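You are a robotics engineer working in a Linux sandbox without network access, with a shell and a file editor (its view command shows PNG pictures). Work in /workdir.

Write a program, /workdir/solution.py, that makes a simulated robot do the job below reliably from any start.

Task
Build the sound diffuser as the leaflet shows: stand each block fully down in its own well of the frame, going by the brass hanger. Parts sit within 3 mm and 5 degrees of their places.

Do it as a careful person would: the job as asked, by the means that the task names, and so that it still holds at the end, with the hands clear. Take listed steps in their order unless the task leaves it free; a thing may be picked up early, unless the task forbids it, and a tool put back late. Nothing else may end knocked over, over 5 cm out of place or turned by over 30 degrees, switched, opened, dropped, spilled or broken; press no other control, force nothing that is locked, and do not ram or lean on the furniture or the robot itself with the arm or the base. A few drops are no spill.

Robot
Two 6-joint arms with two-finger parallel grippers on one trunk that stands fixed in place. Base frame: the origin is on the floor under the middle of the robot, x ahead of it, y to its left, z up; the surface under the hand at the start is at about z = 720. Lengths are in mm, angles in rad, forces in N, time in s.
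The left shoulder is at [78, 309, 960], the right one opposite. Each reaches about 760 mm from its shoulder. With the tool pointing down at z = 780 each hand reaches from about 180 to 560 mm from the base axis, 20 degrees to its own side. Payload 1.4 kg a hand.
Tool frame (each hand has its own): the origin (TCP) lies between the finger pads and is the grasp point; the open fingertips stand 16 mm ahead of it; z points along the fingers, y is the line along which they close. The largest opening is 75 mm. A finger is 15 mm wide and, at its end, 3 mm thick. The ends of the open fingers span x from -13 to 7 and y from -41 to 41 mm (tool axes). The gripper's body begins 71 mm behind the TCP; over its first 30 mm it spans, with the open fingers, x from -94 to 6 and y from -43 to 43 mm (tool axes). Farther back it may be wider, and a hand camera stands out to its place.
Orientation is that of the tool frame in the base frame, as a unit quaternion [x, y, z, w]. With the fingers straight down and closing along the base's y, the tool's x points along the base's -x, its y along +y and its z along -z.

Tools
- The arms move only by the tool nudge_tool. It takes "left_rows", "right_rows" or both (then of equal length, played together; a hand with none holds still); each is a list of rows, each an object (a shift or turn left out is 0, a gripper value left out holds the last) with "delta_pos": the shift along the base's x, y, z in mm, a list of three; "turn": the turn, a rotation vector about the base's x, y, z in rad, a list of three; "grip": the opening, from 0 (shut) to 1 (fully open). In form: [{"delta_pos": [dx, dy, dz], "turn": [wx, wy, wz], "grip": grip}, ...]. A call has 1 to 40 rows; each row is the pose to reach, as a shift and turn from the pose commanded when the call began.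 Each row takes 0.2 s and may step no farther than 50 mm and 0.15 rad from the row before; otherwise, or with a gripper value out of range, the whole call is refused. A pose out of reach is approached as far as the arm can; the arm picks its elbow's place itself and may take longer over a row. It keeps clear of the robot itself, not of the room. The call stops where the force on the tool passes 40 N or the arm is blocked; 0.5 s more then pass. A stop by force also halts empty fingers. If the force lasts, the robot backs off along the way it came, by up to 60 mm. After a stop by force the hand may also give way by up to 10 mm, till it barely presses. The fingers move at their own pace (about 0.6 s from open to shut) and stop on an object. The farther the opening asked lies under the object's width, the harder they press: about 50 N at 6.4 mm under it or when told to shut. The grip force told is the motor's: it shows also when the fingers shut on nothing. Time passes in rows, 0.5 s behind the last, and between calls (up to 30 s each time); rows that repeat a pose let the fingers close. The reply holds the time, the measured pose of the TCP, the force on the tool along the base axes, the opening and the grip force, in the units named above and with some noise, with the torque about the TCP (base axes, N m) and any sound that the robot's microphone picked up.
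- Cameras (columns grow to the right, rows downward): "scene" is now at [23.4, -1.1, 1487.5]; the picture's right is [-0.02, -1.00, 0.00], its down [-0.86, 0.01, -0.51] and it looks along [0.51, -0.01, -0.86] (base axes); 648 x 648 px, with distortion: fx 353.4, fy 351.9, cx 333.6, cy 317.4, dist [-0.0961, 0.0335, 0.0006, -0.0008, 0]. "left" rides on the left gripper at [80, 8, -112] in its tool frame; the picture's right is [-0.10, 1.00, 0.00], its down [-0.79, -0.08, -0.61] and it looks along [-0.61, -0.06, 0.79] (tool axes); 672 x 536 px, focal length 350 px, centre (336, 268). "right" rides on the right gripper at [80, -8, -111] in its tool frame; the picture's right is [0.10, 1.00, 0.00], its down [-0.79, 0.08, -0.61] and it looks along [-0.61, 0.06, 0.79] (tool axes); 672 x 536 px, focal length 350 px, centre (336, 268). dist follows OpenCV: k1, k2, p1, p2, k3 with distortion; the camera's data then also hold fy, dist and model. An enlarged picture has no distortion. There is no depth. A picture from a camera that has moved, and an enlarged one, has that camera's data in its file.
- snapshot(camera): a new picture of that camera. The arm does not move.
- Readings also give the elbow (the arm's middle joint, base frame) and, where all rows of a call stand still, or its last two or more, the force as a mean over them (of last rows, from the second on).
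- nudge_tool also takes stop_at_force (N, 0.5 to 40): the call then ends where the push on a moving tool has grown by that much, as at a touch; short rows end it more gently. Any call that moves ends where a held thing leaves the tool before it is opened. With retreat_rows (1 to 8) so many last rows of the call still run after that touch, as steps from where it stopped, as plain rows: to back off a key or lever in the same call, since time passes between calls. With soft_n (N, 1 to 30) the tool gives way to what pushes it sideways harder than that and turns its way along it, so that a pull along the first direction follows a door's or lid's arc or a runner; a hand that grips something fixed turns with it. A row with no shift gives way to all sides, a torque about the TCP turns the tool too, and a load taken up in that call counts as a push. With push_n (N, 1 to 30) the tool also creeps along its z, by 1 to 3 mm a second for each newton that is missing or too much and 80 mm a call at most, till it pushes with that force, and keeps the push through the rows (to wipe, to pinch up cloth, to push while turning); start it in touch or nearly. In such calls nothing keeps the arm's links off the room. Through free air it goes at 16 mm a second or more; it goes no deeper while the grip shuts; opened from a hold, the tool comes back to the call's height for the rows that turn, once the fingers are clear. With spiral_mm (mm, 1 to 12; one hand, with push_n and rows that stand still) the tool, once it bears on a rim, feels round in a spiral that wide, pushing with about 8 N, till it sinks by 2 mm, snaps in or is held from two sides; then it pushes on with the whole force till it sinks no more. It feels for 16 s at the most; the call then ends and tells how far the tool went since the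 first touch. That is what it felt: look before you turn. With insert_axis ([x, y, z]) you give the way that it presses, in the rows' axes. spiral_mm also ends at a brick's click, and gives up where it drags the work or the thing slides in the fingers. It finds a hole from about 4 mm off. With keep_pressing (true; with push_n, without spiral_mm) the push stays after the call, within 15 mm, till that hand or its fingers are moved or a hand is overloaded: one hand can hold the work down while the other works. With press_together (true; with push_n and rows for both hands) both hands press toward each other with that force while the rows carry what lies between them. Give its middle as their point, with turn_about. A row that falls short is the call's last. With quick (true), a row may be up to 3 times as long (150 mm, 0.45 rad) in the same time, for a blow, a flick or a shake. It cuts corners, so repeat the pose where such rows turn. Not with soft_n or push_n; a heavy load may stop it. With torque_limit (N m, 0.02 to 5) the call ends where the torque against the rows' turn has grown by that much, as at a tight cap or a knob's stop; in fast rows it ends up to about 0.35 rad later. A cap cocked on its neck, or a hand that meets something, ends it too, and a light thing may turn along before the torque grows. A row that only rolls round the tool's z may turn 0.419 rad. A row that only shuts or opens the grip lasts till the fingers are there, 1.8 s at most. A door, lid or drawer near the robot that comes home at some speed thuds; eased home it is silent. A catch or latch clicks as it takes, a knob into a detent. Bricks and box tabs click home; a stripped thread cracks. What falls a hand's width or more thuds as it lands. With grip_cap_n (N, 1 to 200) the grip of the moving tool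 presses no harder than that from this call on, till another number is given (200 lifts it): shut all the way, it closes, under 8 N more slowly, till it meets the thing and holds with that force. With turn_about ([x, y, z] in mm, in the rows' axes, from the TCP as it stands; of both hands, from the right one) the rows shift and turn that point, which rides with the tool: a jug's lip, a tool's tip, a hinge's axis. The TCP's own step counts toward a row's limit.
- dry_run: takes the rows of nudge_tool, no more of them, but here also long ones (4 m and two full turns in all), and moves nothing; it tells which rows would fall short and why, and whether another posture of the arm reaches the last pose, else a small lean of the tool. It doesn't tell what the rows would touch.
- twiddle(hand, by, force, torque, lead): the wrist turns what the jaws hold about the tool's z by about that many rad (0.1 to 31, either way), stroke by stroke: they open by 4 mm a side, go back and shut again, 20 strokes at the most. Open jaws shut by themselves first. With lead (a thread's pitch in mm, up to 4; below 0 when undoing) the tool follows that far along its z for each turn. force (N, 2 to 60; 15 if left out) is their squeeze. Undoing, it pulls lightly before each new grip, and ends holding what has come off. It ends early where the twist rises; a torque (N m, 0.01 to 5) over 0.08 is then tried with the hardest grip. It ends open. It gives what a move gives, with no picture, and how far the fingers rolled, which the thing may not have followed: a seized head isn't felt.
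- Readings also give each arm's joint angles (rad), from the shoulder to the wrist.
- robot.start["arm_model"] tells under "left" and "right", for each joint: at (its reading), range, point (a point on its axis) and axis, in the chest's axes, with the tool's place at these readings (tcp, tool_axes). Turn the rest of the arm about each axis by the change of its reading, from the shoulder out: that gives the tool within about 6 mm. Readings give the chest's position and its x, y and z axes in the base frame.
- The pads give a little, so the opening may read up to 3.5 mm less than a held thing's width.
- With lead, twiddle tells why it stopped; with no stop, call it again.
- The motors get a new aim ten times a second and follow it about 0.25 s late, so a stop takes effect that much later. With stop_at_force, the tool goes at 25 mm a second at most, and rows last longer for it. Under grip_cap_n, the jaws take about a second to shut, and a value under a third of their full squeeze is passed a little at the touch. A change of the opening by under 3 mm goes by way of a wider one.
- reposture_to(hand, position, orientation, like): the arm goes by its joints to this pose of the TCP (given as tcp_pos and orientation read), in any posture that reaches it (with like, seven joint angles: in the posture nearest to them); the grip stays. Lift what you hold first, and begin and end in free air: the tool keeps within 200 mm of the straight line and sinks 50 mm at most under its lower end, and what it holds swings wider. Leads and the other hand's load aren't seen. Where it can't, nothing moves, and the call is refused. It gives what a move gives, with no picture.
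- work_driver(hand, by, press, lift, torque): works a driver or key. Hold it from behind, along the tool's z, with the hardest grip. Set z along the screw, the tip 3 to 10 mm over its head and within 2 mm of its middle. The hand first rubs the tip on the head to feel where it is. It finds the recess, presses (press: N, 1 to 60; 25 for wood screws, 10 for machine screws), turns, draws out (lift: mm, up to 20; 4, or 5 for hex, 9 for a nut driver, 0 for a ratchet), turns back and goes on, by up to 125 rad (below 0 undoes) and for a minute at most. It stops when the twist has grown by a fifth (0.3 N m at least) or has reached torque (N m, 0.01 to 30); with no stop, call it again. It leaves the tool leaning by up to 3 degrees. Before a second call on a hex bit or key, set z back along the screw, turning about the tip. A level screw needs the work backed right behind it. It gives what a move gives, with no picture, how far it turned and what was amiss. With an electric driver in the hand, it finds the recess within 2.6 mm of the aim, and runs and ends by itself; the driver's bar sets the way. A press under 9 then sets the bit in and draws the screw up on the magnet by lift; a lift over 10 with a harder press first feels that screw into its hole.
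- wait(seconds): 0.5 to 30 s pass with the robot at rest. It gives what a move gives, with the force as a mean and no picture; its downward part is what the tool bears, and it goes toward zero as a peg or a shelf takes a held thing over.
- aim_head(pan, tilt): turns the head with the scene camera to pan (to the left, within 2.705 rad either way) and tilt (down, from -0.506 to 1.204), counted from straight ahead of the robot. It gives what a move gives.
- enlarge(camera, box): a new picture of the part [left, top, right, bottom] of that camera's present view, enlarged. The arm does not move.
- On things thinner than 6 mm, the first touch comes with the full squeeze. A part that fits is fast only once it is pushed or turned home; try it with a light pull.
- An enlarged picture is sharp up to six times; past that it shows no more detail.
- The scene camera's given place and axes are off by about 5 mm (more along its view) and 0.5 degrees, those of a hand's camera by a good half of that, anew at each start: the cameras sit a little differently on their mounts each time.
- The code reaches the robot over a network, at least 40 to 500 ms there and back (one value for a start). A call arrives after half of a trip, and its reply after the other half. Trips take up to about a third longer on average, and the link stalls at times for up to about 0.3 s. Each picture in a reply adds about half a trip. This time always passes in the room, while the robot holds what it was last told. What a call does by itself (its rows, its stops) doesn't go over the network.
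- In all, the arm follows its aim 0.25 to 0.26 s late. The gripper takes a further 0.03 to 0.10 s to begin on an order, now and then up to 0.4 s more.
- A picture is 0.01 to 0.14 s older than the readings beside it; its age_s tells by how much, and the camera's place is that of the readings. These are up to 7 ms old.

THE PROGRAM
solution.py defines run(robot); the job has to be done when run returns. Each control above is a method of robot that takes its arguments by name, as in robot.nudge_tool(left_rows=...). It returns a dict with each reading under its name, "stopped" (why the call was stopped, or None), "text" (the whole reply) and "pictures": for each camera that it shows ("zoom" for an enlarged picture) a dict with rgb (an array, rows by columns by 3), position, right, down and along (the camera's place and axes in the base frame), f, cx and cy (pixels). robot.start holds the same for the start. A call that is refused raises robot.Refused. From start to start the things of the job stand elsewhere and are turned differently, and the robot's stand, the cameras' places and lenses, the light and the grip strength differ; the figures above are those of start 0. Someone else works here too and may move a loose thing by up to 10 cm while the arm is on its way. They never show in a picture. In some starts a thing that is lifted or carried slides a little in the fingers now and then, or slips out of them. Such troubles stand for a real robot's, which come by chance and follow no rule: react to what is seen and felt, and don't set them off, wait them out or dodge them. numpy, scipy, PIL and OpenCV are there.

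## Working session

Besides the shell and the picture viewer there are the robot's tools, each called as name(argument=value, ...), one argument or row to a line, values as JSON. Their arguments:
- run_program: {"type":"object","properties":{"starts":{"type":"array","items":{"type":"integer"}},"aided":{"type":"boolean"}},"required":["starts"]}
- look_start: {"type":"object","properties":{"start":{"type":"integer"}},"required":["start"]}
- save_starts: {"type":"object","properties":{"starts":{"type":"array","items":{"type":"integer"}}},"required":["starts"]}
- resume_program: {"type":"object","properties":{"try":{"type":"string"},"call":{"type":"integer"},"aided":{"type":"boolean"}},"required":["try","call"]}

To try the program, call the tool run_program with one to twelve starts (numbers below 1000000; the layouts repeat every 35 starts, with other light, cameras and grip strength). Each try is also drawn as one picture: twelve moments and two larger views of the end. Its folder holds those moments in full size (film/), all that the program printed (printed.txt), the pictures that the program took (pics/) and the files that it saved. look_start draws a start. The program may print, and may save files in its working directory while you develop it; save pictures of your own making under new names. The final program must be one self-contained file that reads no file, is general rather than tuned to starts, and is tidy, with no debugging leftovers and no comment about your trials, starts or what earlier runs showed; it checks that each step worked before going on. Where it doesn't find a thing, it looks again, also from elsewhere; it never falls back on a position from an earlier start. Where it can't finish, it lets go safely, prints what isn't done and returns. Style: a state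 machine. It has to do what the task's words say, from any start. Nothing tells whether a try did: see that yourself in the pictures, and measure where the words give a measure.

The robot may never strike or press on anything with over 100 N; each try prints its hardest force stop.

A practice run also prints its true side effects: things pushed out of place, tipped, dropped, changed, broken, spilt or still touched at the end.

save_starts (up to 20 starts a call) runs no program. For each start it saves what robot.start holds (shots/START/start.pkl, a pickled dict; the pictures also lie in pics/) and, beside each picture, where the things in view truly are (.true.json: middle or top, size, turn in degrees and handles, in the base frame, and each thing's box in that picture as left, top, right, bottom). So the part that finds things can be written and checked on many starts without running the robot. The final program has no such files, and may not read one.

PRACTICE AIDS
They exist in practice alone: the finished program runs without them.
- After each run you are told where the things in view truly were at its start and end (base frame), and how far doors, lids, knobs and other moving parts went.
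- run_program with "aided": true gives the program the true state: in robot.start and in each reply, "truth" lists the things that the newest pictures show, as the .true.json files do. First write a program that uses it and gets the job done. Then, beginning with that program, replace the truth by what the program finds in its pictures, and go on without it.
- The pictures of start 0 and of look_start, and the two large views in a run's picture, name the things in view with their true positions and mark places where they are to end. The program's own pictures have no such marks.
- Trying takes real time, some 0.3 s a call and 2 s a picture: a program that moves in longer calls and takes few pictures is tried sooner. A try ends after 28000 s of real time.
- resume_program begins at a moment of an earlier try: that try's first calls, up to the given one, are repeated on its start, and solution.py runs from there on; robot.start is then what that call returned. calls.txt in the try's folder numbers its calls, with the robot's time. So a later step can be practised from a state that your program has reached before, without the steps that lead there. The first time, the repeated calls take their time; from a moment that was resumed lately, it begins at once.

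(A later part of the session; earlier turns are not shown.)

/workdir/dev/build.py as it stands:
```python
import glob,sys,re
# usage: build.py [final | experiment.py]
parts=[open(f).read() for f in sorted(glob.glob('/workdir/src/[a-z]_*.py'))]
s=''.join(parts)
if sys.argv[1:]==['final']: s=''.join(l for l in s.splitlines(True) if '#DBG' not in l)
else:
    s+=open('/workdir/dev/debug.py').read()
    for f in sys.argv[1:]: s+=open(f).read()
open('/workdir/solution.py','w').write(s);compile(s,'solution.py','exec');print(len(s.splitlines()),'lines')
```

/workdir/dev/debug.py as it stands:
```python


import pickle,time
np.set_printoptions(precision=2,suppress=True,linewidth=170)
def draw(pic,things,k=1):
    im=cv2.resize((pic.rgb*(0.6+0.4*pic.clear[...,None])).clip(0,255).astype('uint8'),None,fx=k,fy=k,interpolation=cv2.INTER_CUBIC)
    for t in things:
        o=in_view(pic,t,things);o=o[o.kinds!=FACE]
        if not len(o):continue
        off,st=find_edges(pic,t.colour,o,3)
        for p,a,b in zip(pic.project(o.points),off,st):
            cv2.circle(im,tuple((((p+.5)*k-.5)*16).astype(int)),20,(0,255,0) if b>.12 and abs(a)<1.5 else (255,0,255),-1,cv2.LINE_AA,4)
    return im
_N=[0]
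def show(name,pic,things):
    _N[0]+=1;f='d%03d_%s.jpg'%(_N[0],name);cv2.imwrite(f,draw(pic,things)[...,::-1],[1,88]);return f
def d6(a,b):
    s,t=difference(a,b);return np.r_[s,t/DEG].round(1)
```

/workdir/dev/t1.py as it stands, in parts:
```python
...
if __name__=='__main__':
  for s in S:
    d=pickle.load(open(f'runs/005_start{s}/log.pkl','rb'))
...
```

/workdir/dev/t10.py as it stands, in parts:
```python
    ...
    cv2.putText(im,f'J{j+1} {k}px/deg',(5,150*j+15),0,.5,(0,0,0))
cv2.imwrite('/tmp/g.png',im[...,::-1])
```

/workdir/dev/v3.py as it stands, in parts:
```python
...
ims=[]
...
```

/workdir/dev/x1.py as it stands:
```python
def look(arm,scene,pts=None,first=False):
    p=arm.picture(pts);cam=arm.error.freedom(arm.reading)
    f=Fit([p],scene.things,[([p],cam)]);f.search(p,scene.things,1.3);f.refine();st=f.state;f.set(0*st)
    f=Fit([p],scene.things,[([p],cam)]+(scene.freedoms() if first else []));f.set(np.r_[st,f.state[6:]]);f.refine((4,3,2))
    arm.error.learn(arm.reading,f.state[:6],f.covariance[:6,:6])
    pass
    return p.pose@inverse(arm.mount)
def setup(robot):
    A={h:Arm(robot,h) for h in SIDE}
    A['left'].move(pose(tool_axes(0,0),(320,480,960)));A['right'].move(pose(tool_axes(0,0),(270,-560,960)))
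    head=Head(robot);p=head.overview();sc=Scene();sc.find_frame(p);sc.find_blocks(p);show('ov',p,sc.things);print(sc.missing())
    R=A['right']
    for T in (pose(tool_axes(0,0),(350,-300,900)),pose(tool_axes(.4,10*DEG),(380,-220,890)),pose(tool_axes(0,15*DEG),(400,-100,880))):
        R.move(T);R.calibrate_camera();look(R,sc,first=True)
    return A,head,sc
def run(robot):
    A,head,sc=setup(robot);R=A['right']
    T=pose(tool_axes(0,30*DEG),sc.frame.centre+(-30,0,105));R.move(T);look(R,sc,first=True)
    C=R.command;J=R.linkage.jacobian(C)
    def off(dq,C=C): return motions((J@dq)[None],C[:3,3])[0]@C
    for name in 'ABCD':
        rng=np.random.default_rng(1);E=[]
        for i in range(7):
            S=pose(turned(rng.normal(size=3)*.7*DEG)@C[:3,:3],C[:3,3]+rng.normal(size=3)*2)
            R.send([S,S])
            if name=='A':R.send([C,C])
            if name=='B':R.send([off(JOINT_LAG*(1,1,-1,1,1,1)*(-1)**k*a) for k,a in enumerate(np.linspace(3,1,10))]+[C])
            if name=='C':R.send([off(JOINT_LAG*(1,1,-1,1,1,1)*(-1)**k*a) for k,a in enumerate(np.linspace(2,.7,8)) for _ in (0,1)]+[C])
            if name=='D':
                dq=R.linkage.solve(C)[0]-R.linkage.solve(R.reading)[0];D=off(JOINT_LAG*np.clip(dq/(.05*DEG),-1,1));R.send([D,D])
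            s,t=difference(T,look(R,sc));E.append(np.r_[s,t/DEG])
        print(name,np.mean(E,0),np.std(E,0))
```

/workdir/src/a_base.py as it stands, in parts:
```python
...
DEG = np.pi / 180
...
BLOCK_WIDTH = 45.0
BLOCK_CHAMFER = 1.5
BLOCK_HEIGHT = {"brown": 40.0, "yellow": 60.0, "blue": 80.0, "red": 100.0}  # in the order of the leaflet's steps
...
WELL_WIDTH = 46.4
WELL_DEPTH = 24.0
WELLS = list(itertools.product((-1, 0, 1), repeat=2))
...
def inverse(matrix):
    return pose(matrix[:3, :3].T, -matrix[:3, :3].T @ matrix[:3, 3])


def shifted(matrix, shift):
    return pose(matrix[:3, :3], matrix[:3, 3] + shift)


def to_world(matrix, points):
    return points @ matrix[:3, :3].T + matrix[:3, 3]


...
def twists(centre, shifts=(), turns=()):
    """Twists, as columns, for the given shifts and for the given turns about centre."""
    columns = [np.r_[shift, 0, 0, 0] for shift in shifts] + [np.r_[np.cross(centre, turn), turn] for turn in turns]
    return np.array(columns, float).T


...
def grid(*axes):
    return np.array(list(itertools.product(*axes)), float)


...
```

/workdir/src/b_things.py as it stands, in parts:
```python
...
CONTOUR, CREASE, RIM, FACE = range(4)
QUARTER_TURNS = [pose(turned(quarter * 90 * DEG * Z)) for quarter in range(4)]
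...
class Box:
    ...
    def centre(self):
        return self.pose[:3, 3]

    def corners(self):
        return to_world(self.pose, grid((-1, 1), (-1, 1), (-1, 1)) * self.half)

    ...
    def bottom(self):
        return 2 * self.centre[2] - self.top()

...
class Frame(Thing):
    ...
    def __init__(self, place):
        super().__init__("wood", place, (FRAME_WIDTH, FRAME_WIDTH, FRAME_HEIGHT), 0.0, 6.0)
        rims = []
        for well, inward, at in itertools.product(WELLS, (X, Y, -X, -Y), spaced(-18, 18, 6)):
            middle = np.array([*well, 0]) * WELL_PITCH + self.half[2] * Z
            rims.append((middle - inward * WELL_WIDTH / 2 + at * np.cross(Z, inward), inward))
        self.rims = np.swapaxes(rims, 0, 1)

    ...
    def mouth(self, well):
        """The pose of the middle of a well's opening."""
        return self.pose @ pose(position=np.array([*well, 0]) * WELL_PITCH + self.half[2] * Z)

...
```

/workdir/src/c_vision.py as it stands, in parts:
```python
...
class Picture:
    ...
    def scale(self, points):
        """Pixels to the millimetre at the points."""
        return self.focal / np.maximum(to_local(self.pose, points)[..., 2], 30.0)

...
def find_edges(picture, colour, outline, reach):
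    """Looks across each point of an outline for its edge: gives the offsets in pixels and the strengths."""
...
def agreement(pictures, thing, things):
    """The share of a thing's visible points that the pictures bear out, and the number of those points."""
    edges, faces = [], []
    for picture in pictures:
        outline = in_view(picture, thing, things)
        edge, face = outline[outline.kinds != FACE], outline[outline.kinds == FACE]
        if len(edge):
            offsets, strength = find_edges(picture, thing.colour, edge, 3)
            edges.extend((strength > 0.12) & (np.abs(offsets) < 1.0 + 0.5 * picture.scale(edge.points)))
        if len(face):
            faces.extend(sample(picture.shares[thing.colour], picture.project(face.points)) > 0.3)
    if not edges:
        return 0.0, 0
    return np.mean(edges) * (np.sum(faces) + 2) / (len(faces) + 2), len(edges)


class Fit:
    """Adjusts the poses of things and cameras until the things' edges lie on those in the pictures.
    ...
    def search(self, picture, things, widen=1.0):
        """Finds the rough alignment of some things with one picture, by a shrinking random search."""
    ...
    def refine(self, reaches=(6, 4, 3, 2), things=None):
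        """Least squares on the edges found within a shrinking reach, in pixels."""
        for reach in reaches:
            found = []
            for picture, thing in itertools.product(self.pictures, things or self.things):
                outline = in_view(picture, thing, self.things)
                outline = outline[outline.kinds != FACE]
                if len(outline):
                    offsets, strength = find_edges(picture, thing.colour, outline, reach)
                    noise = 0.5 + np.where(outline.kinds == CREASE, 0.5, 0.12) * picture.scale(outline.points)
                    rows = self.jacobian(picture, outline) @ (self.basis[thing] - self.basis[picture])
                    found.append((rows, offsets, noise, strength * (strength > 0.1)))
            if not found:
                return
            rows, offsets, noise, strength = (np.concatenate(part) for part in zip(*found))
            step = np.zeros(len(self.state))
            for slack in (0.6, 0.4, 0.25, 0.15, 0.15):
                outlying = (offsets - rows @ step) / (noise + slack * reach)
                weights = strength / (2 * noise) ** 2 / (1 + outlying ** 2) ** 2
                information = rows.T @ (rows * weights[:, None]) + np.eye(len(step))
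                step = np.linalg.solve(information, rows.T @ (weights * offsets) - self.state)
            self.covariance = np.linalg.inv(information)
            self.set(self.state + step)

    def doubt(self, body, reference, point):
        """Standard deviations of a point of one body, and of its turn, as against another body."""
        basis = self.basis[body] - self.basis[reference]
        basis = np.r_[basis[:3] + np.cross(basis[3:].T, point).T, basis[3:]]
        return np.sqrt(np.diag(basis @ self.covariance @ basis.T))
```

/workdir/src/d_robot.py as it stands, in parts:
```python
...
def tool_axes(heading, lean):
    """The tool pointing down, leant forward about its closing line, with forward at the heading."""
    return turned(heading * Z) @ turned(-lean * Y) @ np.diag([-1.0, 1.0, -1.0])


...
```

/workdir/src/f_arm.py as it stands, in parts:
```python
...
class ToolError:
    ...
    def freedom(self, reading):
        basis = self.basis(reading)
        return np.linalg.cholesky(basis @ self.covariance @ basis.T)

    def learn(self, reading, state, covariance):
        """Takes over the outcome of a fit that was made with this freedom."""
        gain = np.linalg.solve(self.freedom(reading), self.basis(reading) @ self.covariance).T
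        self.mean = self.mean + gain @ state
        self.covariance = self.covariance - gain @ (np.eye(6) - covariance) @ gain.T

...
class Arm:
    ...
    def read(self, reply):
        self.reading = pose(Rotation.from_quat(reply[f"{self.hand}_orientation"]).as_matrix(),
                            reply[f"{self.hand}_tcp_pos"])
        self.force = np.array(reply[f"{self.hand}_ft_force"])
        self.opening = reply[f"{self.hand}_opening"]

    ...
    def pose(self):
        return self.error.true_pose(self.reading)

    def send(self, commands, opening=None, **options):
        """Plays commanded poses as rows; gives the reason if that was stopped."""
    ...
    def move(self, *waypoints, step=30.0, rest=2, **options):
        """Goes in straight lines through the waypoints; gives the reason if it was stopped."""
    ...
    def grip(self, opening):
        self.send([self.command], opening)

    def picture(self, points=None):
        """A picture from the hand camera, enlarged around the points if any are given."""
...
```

run_program(
  starts=[0,3],
  aided=true,
)

```text
start 0: the program ran to its end; ended at 130 s after 102 calls; force stops 0; side effects: none; picture: runs/008_start0/film.png
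truly, at the start (base frame, mm): diffuser frame middle [498.0, -127.0, 738.0], turned -89.0 degrees; red diffuser block middle [588.0, 78.0, 775.0], turned 44.0 degrees; yellow diffuser block middle [446.0, 238.0, 750.0], turned -30.0 degrees; blue diffuser block middle [537.0, 235.0, 760.0], turned 94.0 degrees; brown diffuser block middle [452.0, 114.0, 745.0], turned 167.0 degrees; blue diffuser block middle [527.0, -349.0, 765.0], turned -88.0 degrees; yellow diffuser block middle [342.0, -272.0, 750.0], turned -10.0 degrees; yellow diffuser block middle [516.0, 58.0, 755.0], turned -90.0 degrees; red diffuser block middle [501.0, -277.0, 775.0], turned 100.0 degrees; brown diffuser block middle [451.0, -352.0, 745.0], turned -88.0 degrees; orange t-shirt middle [648.0, 372.0, 755.0], its own corners (two of the hem, then the upper outer ends) [[653.0, 452.0, 722.0], [671.0, 377.0, 721.0], [550.0, 355.0, 721.0], [721.0, 432.0, 723.0]], the middle of its top edge [596.0, 280.0, 722.0], 17% lying open; square block tray middle [488.0, -312.0, 726.0], turned -88.0 degrees
truly, at the end (base frame, mm): diffuser frame middle [498.0, -127.0, 738.0], turned -89.0 degrees; red diffuser block middle [588.0, 78.0, 775.0], turned 44.0 degrees; yellow diffuser block middle [446.0, 238.0, 750.0], turned -30.0 degrees; blue diffuser block middle [537.0, 235.0, 760.0], turned 94.0 degrees; brown diffuser block middle [452.0, 114.0, 745.0], turned 167.0 degrees; blue diffuser block middle [527.0, -349.0, 765.0], turned -88.0 degrees; yellow diffuser block middle [342.0, -272.0, 750.0], turned -10.0 degrees; yellow diffuser block middle [516.0, 58.0, 755.0], turned -90.0 degrees; red diffuser block middle [501.0, -277.0, 775.0], turned 100.0 degrees; brown diffuser block middle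 [451.0, -352.0, 745.0], turned -88.0 degrees; square block tray middle [488.0, -312.0, 726.0], turned -88.0 degrees; long block tray middle [516.0, 96.0, 726.0], turned -90.0 degrees; diffuser leaflet middle [785.0, -103.0, 853.0], turned -93.0 degrees; white patch plug middle [716.0, -384.0, 732.0], turned -90.0 degrees; white patch plug middle [716.0, -422.0, 732.0], turned -90.0 degrees; orange t-shirt middle [648.0, 372.0, 755.0], its own corners (two of the hem, then the upper outer ends) [[653.0, 452.0, 722.0], [671.0, 377.0, 721.0], [550.0, 355.0, 721.0], [721.0, 432.0, 723.0]], the middle of its top edge [596.0, 280.0, 722.0], 17% lying open
[]
A [-0.75 -0.45 -0.46  0.01  0.27 -0.32] [1.41 0.79 1.38 0.36 0.42 0.06]
B [-0.76 -0.9  -0.9  -0.18  0.12 -0.15] [0.85 0.37 0.95 0.1  0.17 0.06]
C [-0.75 -0.86 -1.68 -0.14  0.3  -0.11] [0.55 0.51 0.59 0.07 0.14 0.07]
D [-0.59 -1.03 -0.99 -0.12  0.18 -0.09] [1.43 0.8  1.18 0.22 0.32 0.13]

start 3: the program ran to its end; ended at 141 s after 102 calls; force stops 0; side effects: none; picture: runs/008_start3/film.png
truly, at the start (base frame, mm): diffuser frame middle [594.0, -49.0, 738.0], turned -173.0 degrees; red diffuser block middle [634.0, 126.0, 775.0], turned -64.0 degrees; yellow diffuser block middle [489.0, 184.0, 755.0], turned -90.0 degrees; blue diffuser block middle [566.0, 184.0, 765.0], turned -90.0 degrees; brown diffuser block middle [458.0, 25.0, 740.0], turned 0.0 degrees; blue diffuser block middle [578.0, -430.0, 760.0], turned 143.0 degrees; yellow diffuser block middle [492.0, -216.0, 755.0], turned -90.0 degrees; yellow diffuser block middle [566.0, 108.0, 755.0], turned -90.0 degrees; red diffuser block middle [568.0, -216.0, 775.0], turned -90.0 degrees; brown diffuser block middle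 [379.0, -286.0, 740.0], turned 174.0 degrees; square block tray middle [530.0, -254.0, 726.0], turned -90.0 degrees; orange t-shirt middle [698.0, 422.0, 755.0], its own corners (two of the hem, then the upper outer ends) [[703.0, 502.0, 722.0], [721.0, 427.0, 721.0], [600.0, 405.0, 721.0], [771.0, 482.0, 723.0]], the middle of its top edge [646.0, 330.0, 722.0], 17% lying open; white patch plug middle [766.0, -334.0, 732.0], turned -90.0 degrees
truly, at the end (base frame, mm): diffuser frame middle [594.0, -49.0, 738.0], turned -173.0 degrees; red diffuser block middle [634.0, 126.0, 775.0], turned -64.0 degrees; yellow diffuser block middle [489.0, 184.0, 755.0], turned -90.0 degrees; blue diffuser block middle [566.0, 184.0, 765.0], turned -90.0 degrees; brown diffuser block middle [458.0, 25.0, 740.0], turned 0.0 degrees; blue diffuser block middle [578.0, -430.0, 760.0], turned 143.0 degrees; yellow diffuser block middle [492.0, -216.0, 755.0], turned -90.0 degrees; yellow diffuser block middle [566.0, 108.0, 755.0], turned -90.0 degrees; red diffuser block middle [568.0, -216.0, 775.0], turned -90.0 degrees; brown diffuser block middle [379.0, -286.0, 740.0], turned 174.0 degrees; square block tray middle [530.0, -254.0, 726.0], turned -90.0 degrees; long block tray middle [566.0, 146.0, 726.0], turned -90.0 degrees; diffuser leaflet middle [823.0, -73.0, 853.0], turned -86.0 degrees; white patch plug middle [766.0, -334.0, 732.0], turned -90.0 degrees; white patch plug middle [766.0, -372.0, 732.0], turned -90.0 degrees; red patch plug middle [766.0, -410.0, 732.0], turned -90.0 degrees
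[]
A [-1.49  2.36 -3.16  0.17  0.38 -0.09] [1.9  0.93 2.87 0.41 0.51 0.14]
B [-2.14  2.   -3.27 -0.04  0.46  0.07] [0.91 0.65 1.29 0.14 0.22 0.06]
C [-1.65  1.48 -3.37 -0.07  0.45  0.17] [1.71 1.22 2.72 0.23 0.41 0.05]
D [-1.75  1.27 -3.28  0.    0.42 -0.  ] [1.32 0.78 1.4  0.15 0.25 0.14]
```

```bash
cd /workdir && python3 - <<'E'
s=open('dev/x1.py').read()
open('dev/x0.py','w').write(s[:s.index('def run(')])
E
cat > dev/x2.py <<'E'
def hlook(arm,sc,b,G,well,name):
    b.pose=arm.pose@G
    m=sc.frame.mouth(well)
    pts=np.r_[b.corners(),to_world(m,grid((-50,50),(-60,60),[0]))]
    p=arm.picture(pts);T=arm.pose;ax=T[:3,:3].T
    inhand=twists(T[:3,3],ax*[[3],[1],[3]],ax*DEG*[[1],[3],[1]])
    f=Fit([p],sc.things,[([b],inhand)]);f.search(p,[b]);f.refine(things=[b])
    rest=[t for t in sc.things if t is not b]
    f2=Fit([p],sc.things,[([p,b],arm.error.freedom(arm.reading))]);f2.search(p,rest,1.3);f2.refine(things=rest)
    arm.error.learn(arm.reading,f2.state,f2.covariance)
    G=inverse(p.pose@inverse(arm.mount))@b.pose
    foot=b.pose@pose(position=-b.half[2]*Z)
    print(show(name,p,sc.things)[:-4].ljust(10),d6(m,foot),'G',d6(G0[0],G),'%.2f %.2f'%(agreement([p],b,sc.things)[0],agreement([p],sc.frame,sc.things)[0]),arm.force,f.doubt(b,p,foot[:3,3])[:3] if name=='first' else '')
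    return G
G0=[None]
def run(robot):
    A,head,sc=setup(robot);R=A['right']
    b=min((b for b in sc.blocks if b.colour=='yellow'),key=lambda b:b.centre[1])
    b.pose=max((b.pose@q for q in QUARTER_TURNS),key=lambda P:P[0,0])
    g=pose(tool_axes(0,25*DEG),(0,0,21));T=b.pose@g
    R.move(shifted(T,110*Z));R.move(shifted(T,40*Z));look(R,sc,first=True);T=b.pose@g
    R.move(T,step=10);R.grip(0);G=G0[0]=inverse(R.pose)@b.pose;R.move(shifted(T,70*Z))
    well=(0,0);m=sc.frame.mouth(well)
    def at(d): return shifted(m,np.array(d)+b.half[2]*Z)@inverse(G)
    R.move(at((-150,0,40)),at((0,0,40)),at((0,0,12)));G=hlook(R,sc,b,G,well,'first')
    for dx,dy,how in ((0,0,'f'),(1.5,0,'f'),(-1.5,0,'f'),(0,1.5,'f'),(0,-1.5,'f'),(2,2,'s'),(-3,1,'s'),(1,-3,'s')):
        print('--',dx,dy,how)
        R.move(at((dx,dy,5)),step=10);G=hlook(R,sc,b,G,well,'above')
        c=R.command;t0=R.reply['time_s']
        e=at((dx,dy,5))[:3,3]-R.pose[:3,3];c=shifted(c,e)
        if how=='f': s=R.send([shifted(c,-k*3*Z) for k in range(12)],stop_at_force=10)
        else:
            R.send([c,shifted(c,-3*Z),shifted(c,-3*Z)]);s=R.send([R.command]*2,push_n=8,spiral_mm=5,insert_axis=[0,0,-1]);R.command=R.reading
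            print([l for l in R.reply['text'].splitlines() if not l.startswith(('left','right','chest','head'))])
        print(s and s[:60],R.reply['time_s']-t0)
        G=hlook(R,sc,b,G,well,'down')
        R.move(shifted(R.pose,(m[2,3]+12-b.bottom())*Z),step=10)
    R.move(at((0,0,40)),at((-150,0,40)),shifted(T,70*Z),shifted(T,2*Z));R.grip(75);R.move(shifted(T,100*Z))
E
python3 dev/build.py dev/x0.py dev/x2.py
```

```text
1180 lines
```

run_program(
  starts=[0,1],
  aided=true,
)

```text
start 0: the program ran to its end; ended at 142 s after 70 calls; force stops 1, the hardest at 43 N; side effects: none; picture: runs/009_start0/film.png
truly, at the start (base frame, mm): diffuser frame middle [498.0, -127.0, 738.0], turned -89.0 degrees; red diffuser block middle [588.0, 78.0, 775.0], turned 44.0 degrees; yellow diffuser block middle [446.0, 238.0, 750.0], turned -30.0 degrees; blue diffuser block middle [537.0, 235.0, 760.0], turned 94.0 degrees; brown diffuser block middle [452.0, 114.0, 745.0], turned 167.0 degrees; blue diffuser block middle [527.0, -349.0, 765.0], turned -88.0 degrees; yellow diffuser block middle [342.0, -272.0, 750.0], turned -10.0 degrees; yellow diffuser block middle [516.0, 58.0, 755.0], turned -90.0 degrees; red diffuser block middle [501.0, -277.0, 775.0], turned 100.0 degrees; brown diffuser block middle [451.0, -352.0, 745.0], turned -88.0 degrees; orange t-shirt middle [648.0, 372.0, 755.0], its own corners (two of the hem, then the upper outer ends) [[653.0, 452.0, 722.0], [671.0, 377.0, 721.0], [550.0, 355.0, 721.0], [721.0, 432.0, 723.0]], the middle of its top edge [596.0, 280.0, 722.0], 17% lying open; square block tray middle [488.0, -312.0, 726.0], turned -88.0 degrees
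truly, at the end (base frame, mm): diffuser frame middle [498.0, -127.0, 738.0], turned -89.0 degrees; red diffuser block middle [588.0, 78.0, 775.0], turned 44.0 degrees; yellow diffuser block middle [446.0, 238.0, 750.0], turned -30.0 degrees; blue diffuser block middle [537.0, 235.0, 760.0], turned 94.0 degrees; brown diffuser block middle [452.0, 114.0, 745.0], turned 167.0 degrees; blue diffuser block middle [527.0, -349.0, 765.0], turned -88.0 degrees; yellow diffuser block middle [327.0, -280.0, 750.0], turned -10.0 degrees; yellow diffuser block middle [516.0, 58.0, 755.0], turned -90.0 degrees; red diffuser block middle [501.0, -277.0, 775.0], turned 100.0 degrees; brown diffuser block middle [451.0, -352.0, 745.0], turned -88.0 degrees; square block tray middle [488.0, -312.0, 726.0], turned -88.0 degrees; orange t-shirt middle [648.0, 372.0, 755.0], its own corners (two of the hem, then the upper outer ends) [[653.0, 452.0, 722.0], [671.0, 377.0, 721.0], [550.0, 355.0, 721.0], [721.0, 432.0, 723.0]], the middle of its top edge [596.0, 280.0, 722.0], 17% lying open; white patch plug middle [716.0, -384.0, 732.0], turned -90.0 degrees; white patch plug middle [716.0, -422.0, 732.0], turned -90.0 degrees; long block tray middle [516.0, 96.0, 726.0], turned -90.0 degrees; red patch plug middle [716.0, -460.0, 732.0], turned -90.0 degrees
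48 0.31 0.52]
-- 0 0 f
d003_above [-2.1 -1.2  6.3 -0.4  1.2 -0.9] G [-0.   0.8 -0.8  0.   0.7  0.1] 0.76 1.00 [-1.3 -0.8  0.8] 
stopped in row 12 (right hand): the force on the tool change 3.4000000000000057
d004_down  [  0.1  -0.2 -17.2  -0.5   0.6  -0.7] G [-0.2  0.9 -1.1  0.1  0.3  0.1] 0.60 1.00 [-3.3 -0.8  2.1] 
-- 1.5 0 f
d005_above [-1.7 -0.   2.2 -0.2  0.9 -0.1] G [ 0.   0.8 -0.9  0.1  0.5  0.1] 0.76 1.00 [2.4 0.7 0.1] 
stopped in row 12 (right hand): the force on the tool change 3.700000000000003
d006_down  [  0.6  -0.  -17.2  -0.1   0.6  -0. ] G [-0.2  0.8 -1.2  0.1  0.2  0.1] 0.57 0.99 [-2.6 -1.7  4.5] 
-- -1.5 0 f
d007_above [-7.5 -3.2  1.1 -0.4  1.3  0. ] G [ 0.1  0.8 -1.3  0.1  0.3  0.1] 0.76 1.00 [0.7 0.6 0.6] 
stopped in row 12 (right hand): the force on the tool change 3.700000000000003
d008_down  [  1.3  -0.1 -16.9  -0.3  -0.1   0. ] G [-0.6  0.7 -1.3  0.2 -0.5  0.1] 0.61 1.00 [2.  0.4 4.5] 
-- 0 1.5 f
d009_above [ 0.1 -0.   0.4 -0.   0.2  0.1] G [-0.   0.9 -0.5 -0.  -0.3  0.2] 0.74 1.00 [ 3.5  2.1 -0.7] 
stopped in row 8 (right hand): the force on the tool changed 2.5999999999999943
d010_down  [ 1.5  0.8 -1.7 -0.  -0.3  0.1] G [-0.1  0.9 -0.5 -0.  -0.5  0.2] 0.72 1.00 [-5.8 -2.7  1. ] 
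-- 0 -1.5 f
d011_above [-2.3 -0.8  1.1 -0.4  0.6 -0. ] G [-0.1  0.8 -0.3  0.1 -0.3  0.1] 0.76 1.00 [ 3.   1.6 -1.2] 
stopped in row 12 (right hand): the force on the tool change 3.799999999999997
d012_down  [  1.8   0.  -18.1  -0.3  -0.8  -0.1] G [-0.2  0.9 -0.   0.2 -1.2  0.1] 0.57 0.99 [-5.8 -2.6  1. ] 
-- 2 2 s
d013_above [ 2.9  2.3  5.4 -0.1  0.7 -0. ] G [-0.   0.9 -0.4  0.3 -0.2  0.1] 0.81 1.00 [-0.6  0.3 -0.3] 
['time_s: 89.4', 'the right tool went since the first touch: [-0.3, -2.1, 0.3]']
None 20.0
d014_down  [  1.4   0.2 -17.7   1.7  -1.4  -0.2] G [-0.   0.9 -0.   0.1 -0.9  0.2] 0.61 0.99 [4.  1.7 6.3] 
-- -3 1 s
d015_above [-9.9 -3.7  2.1 -0.5  2.6 -0.1] G [ 0.1  0.7 -1.2  0.1  0.4  0.1] 0.76 1.00 [-4.4 -2.1 -0.5] 
['time_s: 111.8', 'the right tool went since the first touch: [1.8, -0.8, 0.2]']
None 19.099999999999994
d016_down  [-5.   0.1  0.1  0.8  2.5 -0. ] G [ 0.1  0.8 -1.1  0.2  0.6  0. ] 0.70 1.00 [ 1.4  4.4 10. ] 
-- 1 -3 s
d017_above [ -3.6 -12.3   1.2  -1.4   1.2   0.1] G [ 0.1  0.8 -1.2  0.1  0.9  0.1] 0.78 1.00 [-0.5  0.6  1.7] 
['time_s: 133.7', 'the right tool went since the first touch: [0.5, 0.4, -0.3]']
None 18.999999999999986
d018_down  [ 4.8 -7.   0.6 -1.2  0.2  0. ] G [ 0.1  0.8 -1.1 -0.1  1.   0.1] 0.72 0.99 [-3.7 -0.9 11.1]

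start 1: the program ran to its end; ended at 147 s after 70 calls; force stops 0; side effects: none; picture: runs/009_start1/film.png
truly, at the start (base frame, mm): diffuser frame middle [521.0, -101.0, 738.0], turned -77.0 degrees; red diffuser block middle [625.0, 222.0, 770.0], turned 126.0 degrees; yellow diffuser block middle [355.0, 140.0, 750.0], turned -34.0 degrees; blue diffuser block middle [441.0, 237.0, 760.0], turned 131.0 degrees; brown diffuser block middle [428.0, 93.0, 745.0], turned -3.0 degrees; blue diffuser block middle [546.0, -344.0, 765.0], turned -82.0 degrees; yellow diffuser block middle [348.0, -227.0, 750.0], turned 24.0 degrees; yellow diffuser block middle [516.0, 58.0, 755.0], turned -90.0 degrees; red diffuser block middle [489.0, -276.0, 775.0], turned 12.0 degrees; brown diffuser block middle [343.0, -390.0, 740.0], turned 81.0 degrees; square block tray middle [504.0, -312.0, 726.0], turned -82.0 degrees; orange t-shirt middle [648.0, 372.0, 755.0], its own corners (two of the hem, then the upper outer ends) [[653.0, 452.0, 722.0], [671.0, 377.0, 721.0], [550.0, 355.0, 721.0], [721.0, 432.0, 723.0]], the middle of its top edge [596.0, 280.0, 722.0], 17% lying open; long block tray middle [516.0, 96.0, 726.0], turned -90.0 degrees
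truly, at the end (base frame, mm): diffuser frame middle [520.0, -101.0, 738.0], turned -77.0 degrees; red diffuser block middle [625.0, 222.0, 770.0], turned 126.0 degrees; yellow diffuser block middle [355.0, 140.0, 750.0], turned -34.0 degrees; blue diffuser block middle [441.0, 237.0, 760.0], turned 131.0 degrees; brown diffuser block middle [428.0, 93.0, 745.0], turned -3.0 degrees; blue diffuser block middle [546.0, -344.0, 765.0], turned -82.0 degrees; yellow diffuser block middle [336.0, -245.0, 750.0], turned 22.0 degrees; yellow diffuser block middle [516.0, 58.0, 755.0], turned -90.0 degrees; red diffuser block middle [489.0, -276.0, 775.0], turned 12.0 degrees; brown diffuser block middle [343.0, -390.0, 740.0], turned 81.0 degrees; square block tray middle [504.0, -312.0, 726.0], turned -82.0 degrees; orange t-shirt middle [648.0, 372.0, 755.0], its own corners (two of the hem, then the upper outer ends) [[653.0, 452.0, 722.0], [671.0, 377.0, 721.0], [550.0, 355.0, 721.0], [721.0, 432.0, 723.0]], the middle of its top edge [596.0, 280.0, 722.0], 17% lying open; long block tray middle [516.0, 96.0, 726.0], turned -90.0 degrees; white patch plug middle [716.0, -384.0, 732.0], turned -90.0 degrees; white patch plug middle [716.0, -422.0, 732.0], turned -90.0 degrees
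9 [ 0.1 -0.2  1.9] [0.46 0.35 0.4 ]
-- 0 0 f
d003_above [-3.2 -0.2  6.2 -0.4  0.1 -0.1] G [-0.7  0.6 -0.2  0.1 -1.2 -0.2] 0.90 0.99 [-4.3 -1.7  1.2] 
stopped in row 12 (right hand): the force on the tool change 3.6000000000000014
d004_down  [  1.4  -0.1 -17.8  -0.3   0.2   0. ] G [-0.8  0.6  0.1  0.  -1.2 -0.2] 0.86 0.99 [-6.7 -2.   2.3] 
-- 1.5 0 f
d005_above [-0.9 -1.   2.4 -0.2  0.3  0.1] G [-0.7  0.6 -0.3 -0.  -1.1 -0.3] 0.87 1.00 [3.1 1.8 0.9] 
stopped in row 12 (right hand): the force on the tool change 3.6999999999999957
d006_down  [  0.4  -0.4 -17.4  -0.6   1.9   0.1] G [-0.9  0.6 -0.5  0.   0.5 -0.3] 0.83 0.99 [-1.9 -0.4  3.5] 
-- -1.5 0 f
d007_above [-7.7 -3.3 -0.5 -0.1  0.2  0.1] G [-0.8  0.6 -0.1  0.1 -1.1 -0.3] 0.90 0.99 [4.7 2.  1. ] 
stopped in row 9 (right hand): the force on the tool changed 2.9000000000000057
d008_down  [ 5.2  2.3  0.7  0.5 -1.2  0.2] G [-0.7  0.7 -0.2 -0.1 -1.1 -0.3] 0.90 0.99 [-6.2 -1.7  0.2] 
-- 0 1.5 f
d009_above [ 2.   1.4  4.6 -0.2 -0.7  0.2] G [-0.8  0.6 -0.1  0.2 -1.2 -0.3] 0.89 0.99 [-0.7 -1.1 -0.8] 
stopped in row 6 (right hand): the force on the tool changed 2.4000000000000057
d010_down  [-0.4  0.5 -1.3 -0.2 -0.2  0. ] G [-0.7  0.7 -0.2 -0.  -1.  -0.2] 0.88 0.99 [-3.8 -2.  -0.4] 
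-- 0 -1.5 f
d011_above [-2.7 -0.5  5.6 -0.5  0.2  0.1] G [-0.7  0.6 -0.3 -0.  -1.2 -0.3] 0.91 0.99 [1.5 1.2 0.1] 
stopped in row 12 (right hand): the force on the tool change 3.5999999999999943
d012_down  [  0.6  -0.3 -17.9   0.1  -0.1  -0. ] G [-0.7  0.7 -0.1 -0.1 -1.2 -0.3] 0.77 0.98 [2.6 2.  4.2] 
-- 2 2 s
d013_above [ 0.2 -0.4  3.9 -0.   0.3  0. ] G [-0.6  0.6 -0.3 -0.2 -1.2 -0.3] 0.87 0.99 [-4.6 -2.3 -0.5] 
['time_s: 94.3', 'the right tool went since the first touch: [1.9, 1.4, -0.3]']
None 19.099999999999994
d014_down  [ 7.9  2.  -0.  -0.9 -2.3 -0.1] G [-0.6  0.7 -0.2 -0.1 -1.1 -0.4] 0.91 0.98 [-6.5 -3.5 11.1] 
-- -3 1 s
d015_above [-1.   0.2 -4.  -0.6  1.3 -0.2] G [-0.7  0.7 -0.5  0.1  0.5 -0.5] 0.90 0.99 [-1.8 -1.2 -1.2] 
['time_s: 116.5', 'the right tool went since the first touch: [2.0, -1.4, 0.5]']
None 19.0
d016_down  [-4.3  0.3  0.1  1.3  0.5 -0.5] G [-0.8  0.6 -0.1  0.2 -1.1 -0.4] 0.90 0.99 [1.7 2.7 9. ] 
-- 1 -3 s
d017_above [-6.2 -5.8  0.9  0.5  1.2  0.3] G [-0.7  0.7 -0.1 -0.1 -1.2 -0.3] 0.88 1.00 [-5.7 -1.6  1.1] 
['time_s: 138.7', 'the right tool went since the first touch: [1.2, -2.0, 0.2]']
None 19.099999999999994
d018_down  [ 4.  -3.8  1.   2.   0.5  0.8] G [-0.7  0.7 -0.2 -0.2 -1.  -0.3] 0.88 0.99 [3.  5.8 5.9]
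```

```bash
cd /workdir && cat > dev/sh.py <<'E'
import sys,glob,cv2,numpy as np
n,w=int(sys.argv[1]),int(sys.argv[2]);F=[f for a in sys.argv[3:] for f in sorted(glob.glob(a))];ims=[]
for f in F:
    i=cv2.imread(f);i=cv2.resize(i,(w,i.shape[0]*w//i.shape[1]),interpolation=cv2.INTER_AREA);cv2.putText(i,f.split('start')[-1],(3,14),0,.5,(255,255,0),1,cv2.LINE_AA);ims.append(i)
H=max(i.shape[0] for i in ims);ims=[np.pad(i,((0,H-i.shape[0]),(0,0),(0,0))) for i in ims]
while len(ims)%n: ims.append(ims[0]*0)
cv2.imwrite('/tmp/g.png',np.vstack([np.hstack(ims[i:i+n]) for i in range(0,len(ims),n)]))
E
python3 dev/sh.py 2 672 runs/009_start[01]/d00[34]*; head -3 runs/009_start0/printed.txt; grep -n -i "stop" runs/009_start0/calls.txt | cut -c1-600 | head -4; ls runs/009_start0
```

```text
[]
d002_first [-3.  -1.7 13.2 -0.4  0.  -0.9] G [ 0.2  0.8 -1.  -0.  -0.4  0.1] 0.81 0.99 [-0.3  0.9  1.6] [0.48 0.31 0.52]
-- 0 0 f
calls.txt
d001_ov.jpg
d002_first.jpg
d003_above.jpg
d004_down.jpg
d005_above.jpg
d006_down.jpg
d007_above.jpg
d008_down.jpg
d009_above.jpg
d010_down.jpg
d011_above.jpg
d012_down.jpg
d013_above.jpg
d014_down.jpg
d015_above.jpg
d016_down.jpg
d017_above.jpg
d018_down.jpg
film
film.png
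pics
printed.txt
solution.py
```

View /tmp/g.png

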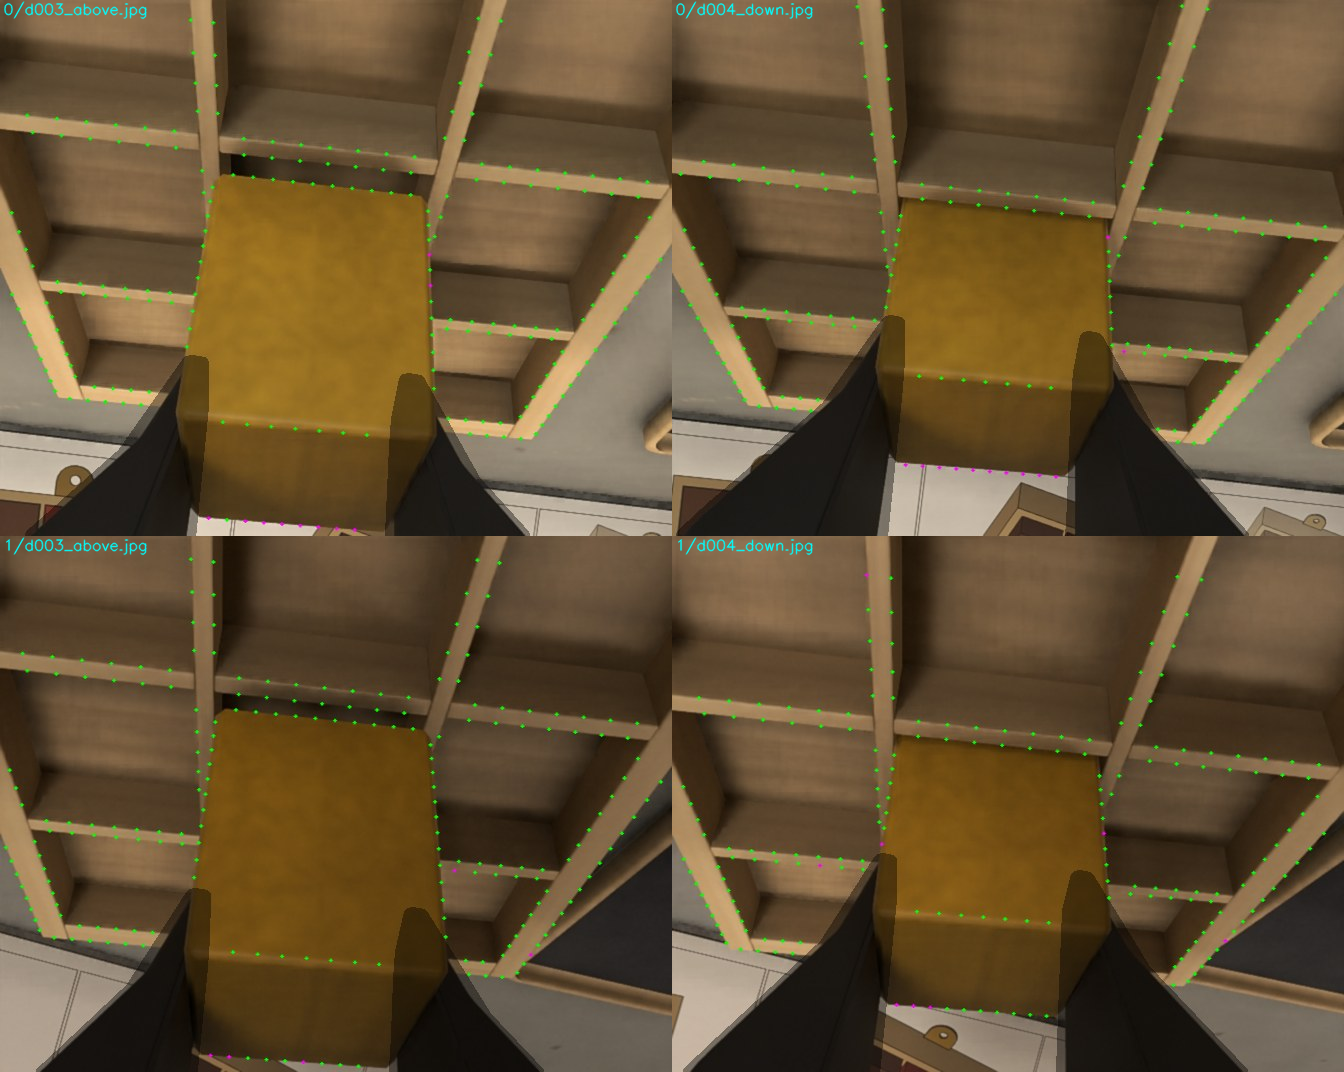

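```bash
cd /workdir && ls runs/009_start0/pics | sed -n 20,34p; sed -n 22,30p runs/009_start0/calls.txt | cut -c1-300; python3 - <<'E'
import cv2,glob,numpy as np
f=sorted(glob.glob('/workdir/runs/009_start0/pics/*zoom*.png'))[4];print(f)
i=cv2.imread(f)
c=[i[165:225,195:275],i[180:240,370:450],i[385:445,165:245],i[405:465,375:455],i[476:536,175:255],i[476:536,335:415]]
c=[cv2.resize((a*1.4).clip(0,255).astype('uint8'),None,fx=6,fy=6,interpolation=cv2.INTER_CUBIC) for a in c]
cv2.imwrite('/tmp/g.png',np.vstack([np.hstack(c[k:k+2]) for k in (0,2,4)]))
E
```

```text
013_right.png
014_right.json
014_right.png
017_right.json
017_right.png
018_right.json
018_right.png
022_right.json
022_right.png
028_zoom.json
028_zoom.png
030_zoom.json
030_zoom.png
033_zoom.json
033_zoom.png
22 31.5 s nudge_tool
23 34.7 s nudge_tool
24 34.8 s enlarge
25 36.3 s nudge_tool
26 36.4 s enlarge
27 39.7 s nudge_tool
28 39.8 s enlarge
29 41.7 s nudge_tool
30 42.9 s nudge_tool
/workdir/runs/009_start0/pics/030_zoom.png
```

View /tmp/g.png

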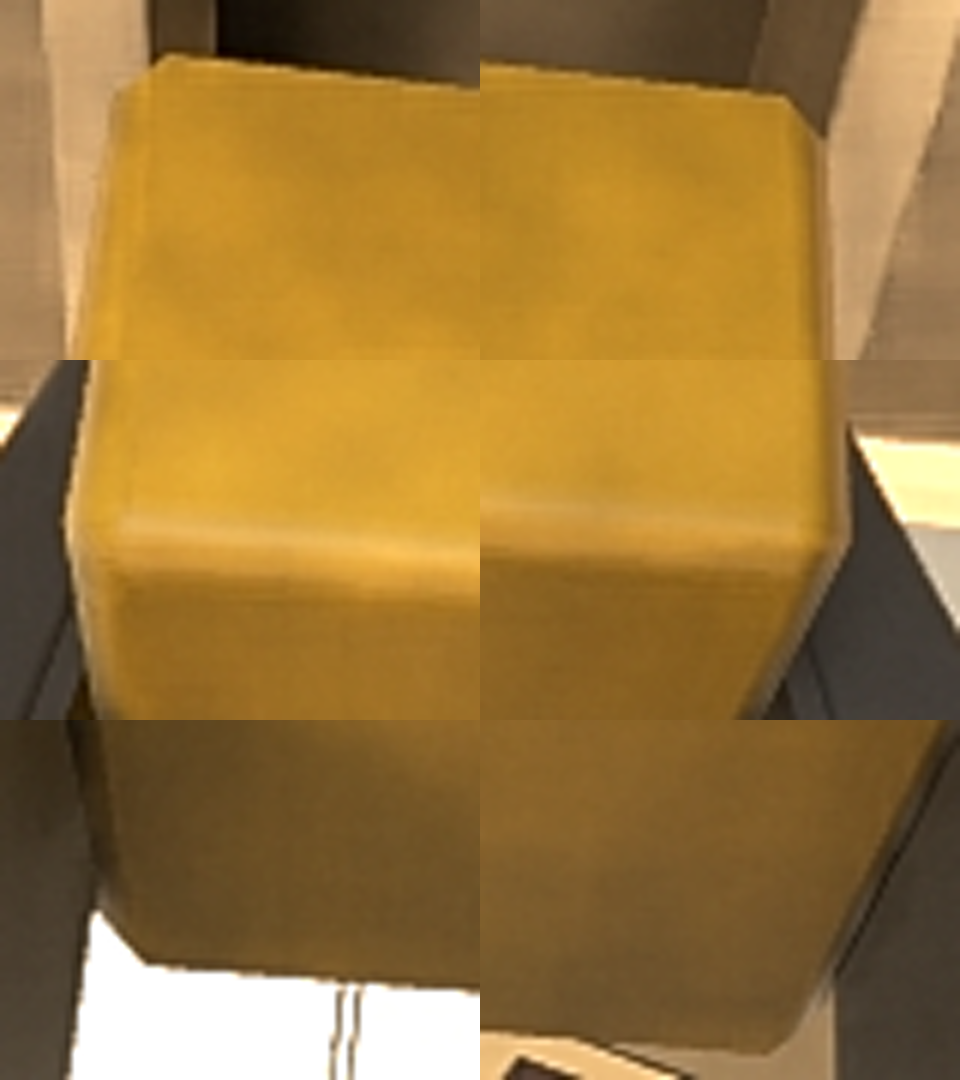

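```bash
cd /workdir && sed -i 's/BLOCK_CHAMFER = 1.5/BLOCK_CHAMFER = 2.0/; s/WELL_DEPTH = 24.0/WELL_DEPTH = 18.0/' src/a_base.py && sed -i 's/np.where(outline.kinds == CREASE, 0.5, 0.12)/np.where(outline.kinds == CREASE, 1.2, 0.12)/' src/c_vision.py && python3 - <<'E'
p='/workdir/src/c_vision.py';s=open(p).read()
s=s.replace('''            offsets, strength = find_edges(picture, thing.colour, edge, 3)
            edges.extend((strength > 0.12) & (np.abs(offsets) < 1.0 + 0.5 * picture.scale(edge.points)))''','''            allowed = 1.0 + np.where(edge.kinds == CREASE, 1.4, 0.5) * picture.scale(edge.points)
            offsets, strength = find_edges(picture, thing.colour, edge, max(3, round(allowed.max())))
            edges.extend((strength > 0.12) & (np.abs(offsets) < allowed))''')
open(p,'w').write(s)
E
sed 's/for s in S:/for s in S[1:5]:/; /pickle.dump(res/d' dev/t1.py > /tmp/t1.py; time python3 /tmp/t1.py
```

```text
(False, 0, 'bot') 421 -0.05 +- 0.60 | scene -0.10
(False, 0, 'side') 7894 -0.01 +- 0.35 | scene -0.03
(False, 0, 'top') 999 0.11 +- 0.37 | scene 0.00
(False, 1, 'side') 1354 0.15 +- 0.68 | scene 0.05
(False, 1, 'top') 1863 0.07 +- 0.46 | scene 0.24
(True, 0, 'side') 198 -0.51 +- 0.43 | scene -0.53
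(True, 0, 'top') 1577 -0.04 +- 0.37 | scene -0.16
(True, 1, 'side') 75 -0.16 +- 0.49 | scene -0.39
(True, 1, 'top') 1026 -0.14 +- 0.15 | scene -0.16
(True, 2, 'top') 6883 0.05 +- 0.17 | scene -0.03
real	0m31.271s
user	0m35.812s
sys	0m0.635s
```

```bash
cd /workdir && sed -i 's/FRAME_HEIGHT), 0.0, 6.0)/FRAME_HEIGHT), 0.6, 6.0)/' src/b_things.py; grep -h -i "stop" runs/00[2-6]*/printed.txt | sort | uniq | cut -c1-700 | head; python3 - <<'E'
import pickle
s=pickle.load(open('/workdir/shots/0/start.pkl','rb'));print(list(s.keys()));print(s['arm_model']['right']['range'])
E
```

```text
STOP stopped in row 14 (right hand): the force on the tool changed by as much as was asked; the commanded pose now lies on the row's line, as far along as the tool got
dict_keys(['stopped', 'text', 'every row is in reach', 'truth', 'pictures']) every row is in reach
dict_keys(['stopped', 'text', 'left hand would fall short', 'truth', 'pictures']) left hand would fall short: row 1 (row 1: joint 4 at its end (1 is at the shoulder); short by 310.0 mm and 0.0 rad; no clear posture reaches the last pose from here)
dict_keys(['stopped', 'text', 'taken', 'truth', 'pictures']) taken
dict_keys(['stopped', 'text', 'time_s', 'left_tcp_pos', 'left_orientation', 'left_ft_force', 'left_wrist_torque', 'left_opening', 'left_grasp_force', 'left_joint angles', 'left_elbow', 'right_tcp_pos', 'right_orientation', 'right_ft_force', 'right_wrist_torque', 'right_opening', 'right_grasp_force', 'right_joint angles', 'right_elbow', "left joints allow a turn about the tool's z of", 'chest position', 'chest axes', 'head pan, tilt', 'truth', 'pictures']) dict_keys([]) time_s: 1.3
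dict_keys(['stopped', 'text', 'time_s', 'left_tcp_pos', 'left_orientation', 'left_ft_force', 'left_wrist_torque', 'left_opening', 'left_grasp_force', 'left_joint angles', 'left_elbow', 'right_tcp_pos', 'right_orientation', 'right_ft_force', 'right_wrist_torque', 'right_opening', 'right_grasp_force', 'right_joint angles', 'right_elbow', 'chest position', 'chest axes', 'head pan, tilt', 'truth', 'pictures']) dict_keys([]) time_s: 2.6
['stopped', 'text', 'time_s', 'left_tcp_pos', 'left_orientation', 'left_ft_force', 'left_wrist_torque', 'left_opening', 'left_grasp_force', 'left_joint angles', 'left_elbow', 'right_tcp_pos', 'right_orientation', 'right_ft_force', 'right_wrist_torque', 'right_opening', 'right_grasp_force', 'right_joint angles', 'right_elbow', 'chest position', 'chest axes', 'head pan, tilt', 'pictures', 'arm_model']
[[-2.58309, 3.01942], [-1.53589, 2.05949], [0.0, 0.0], [0.03491, 3.05433], [-1.53589, 1.53589], [0.03491, 3.10669], [-2.05949, 2.05949]]
```

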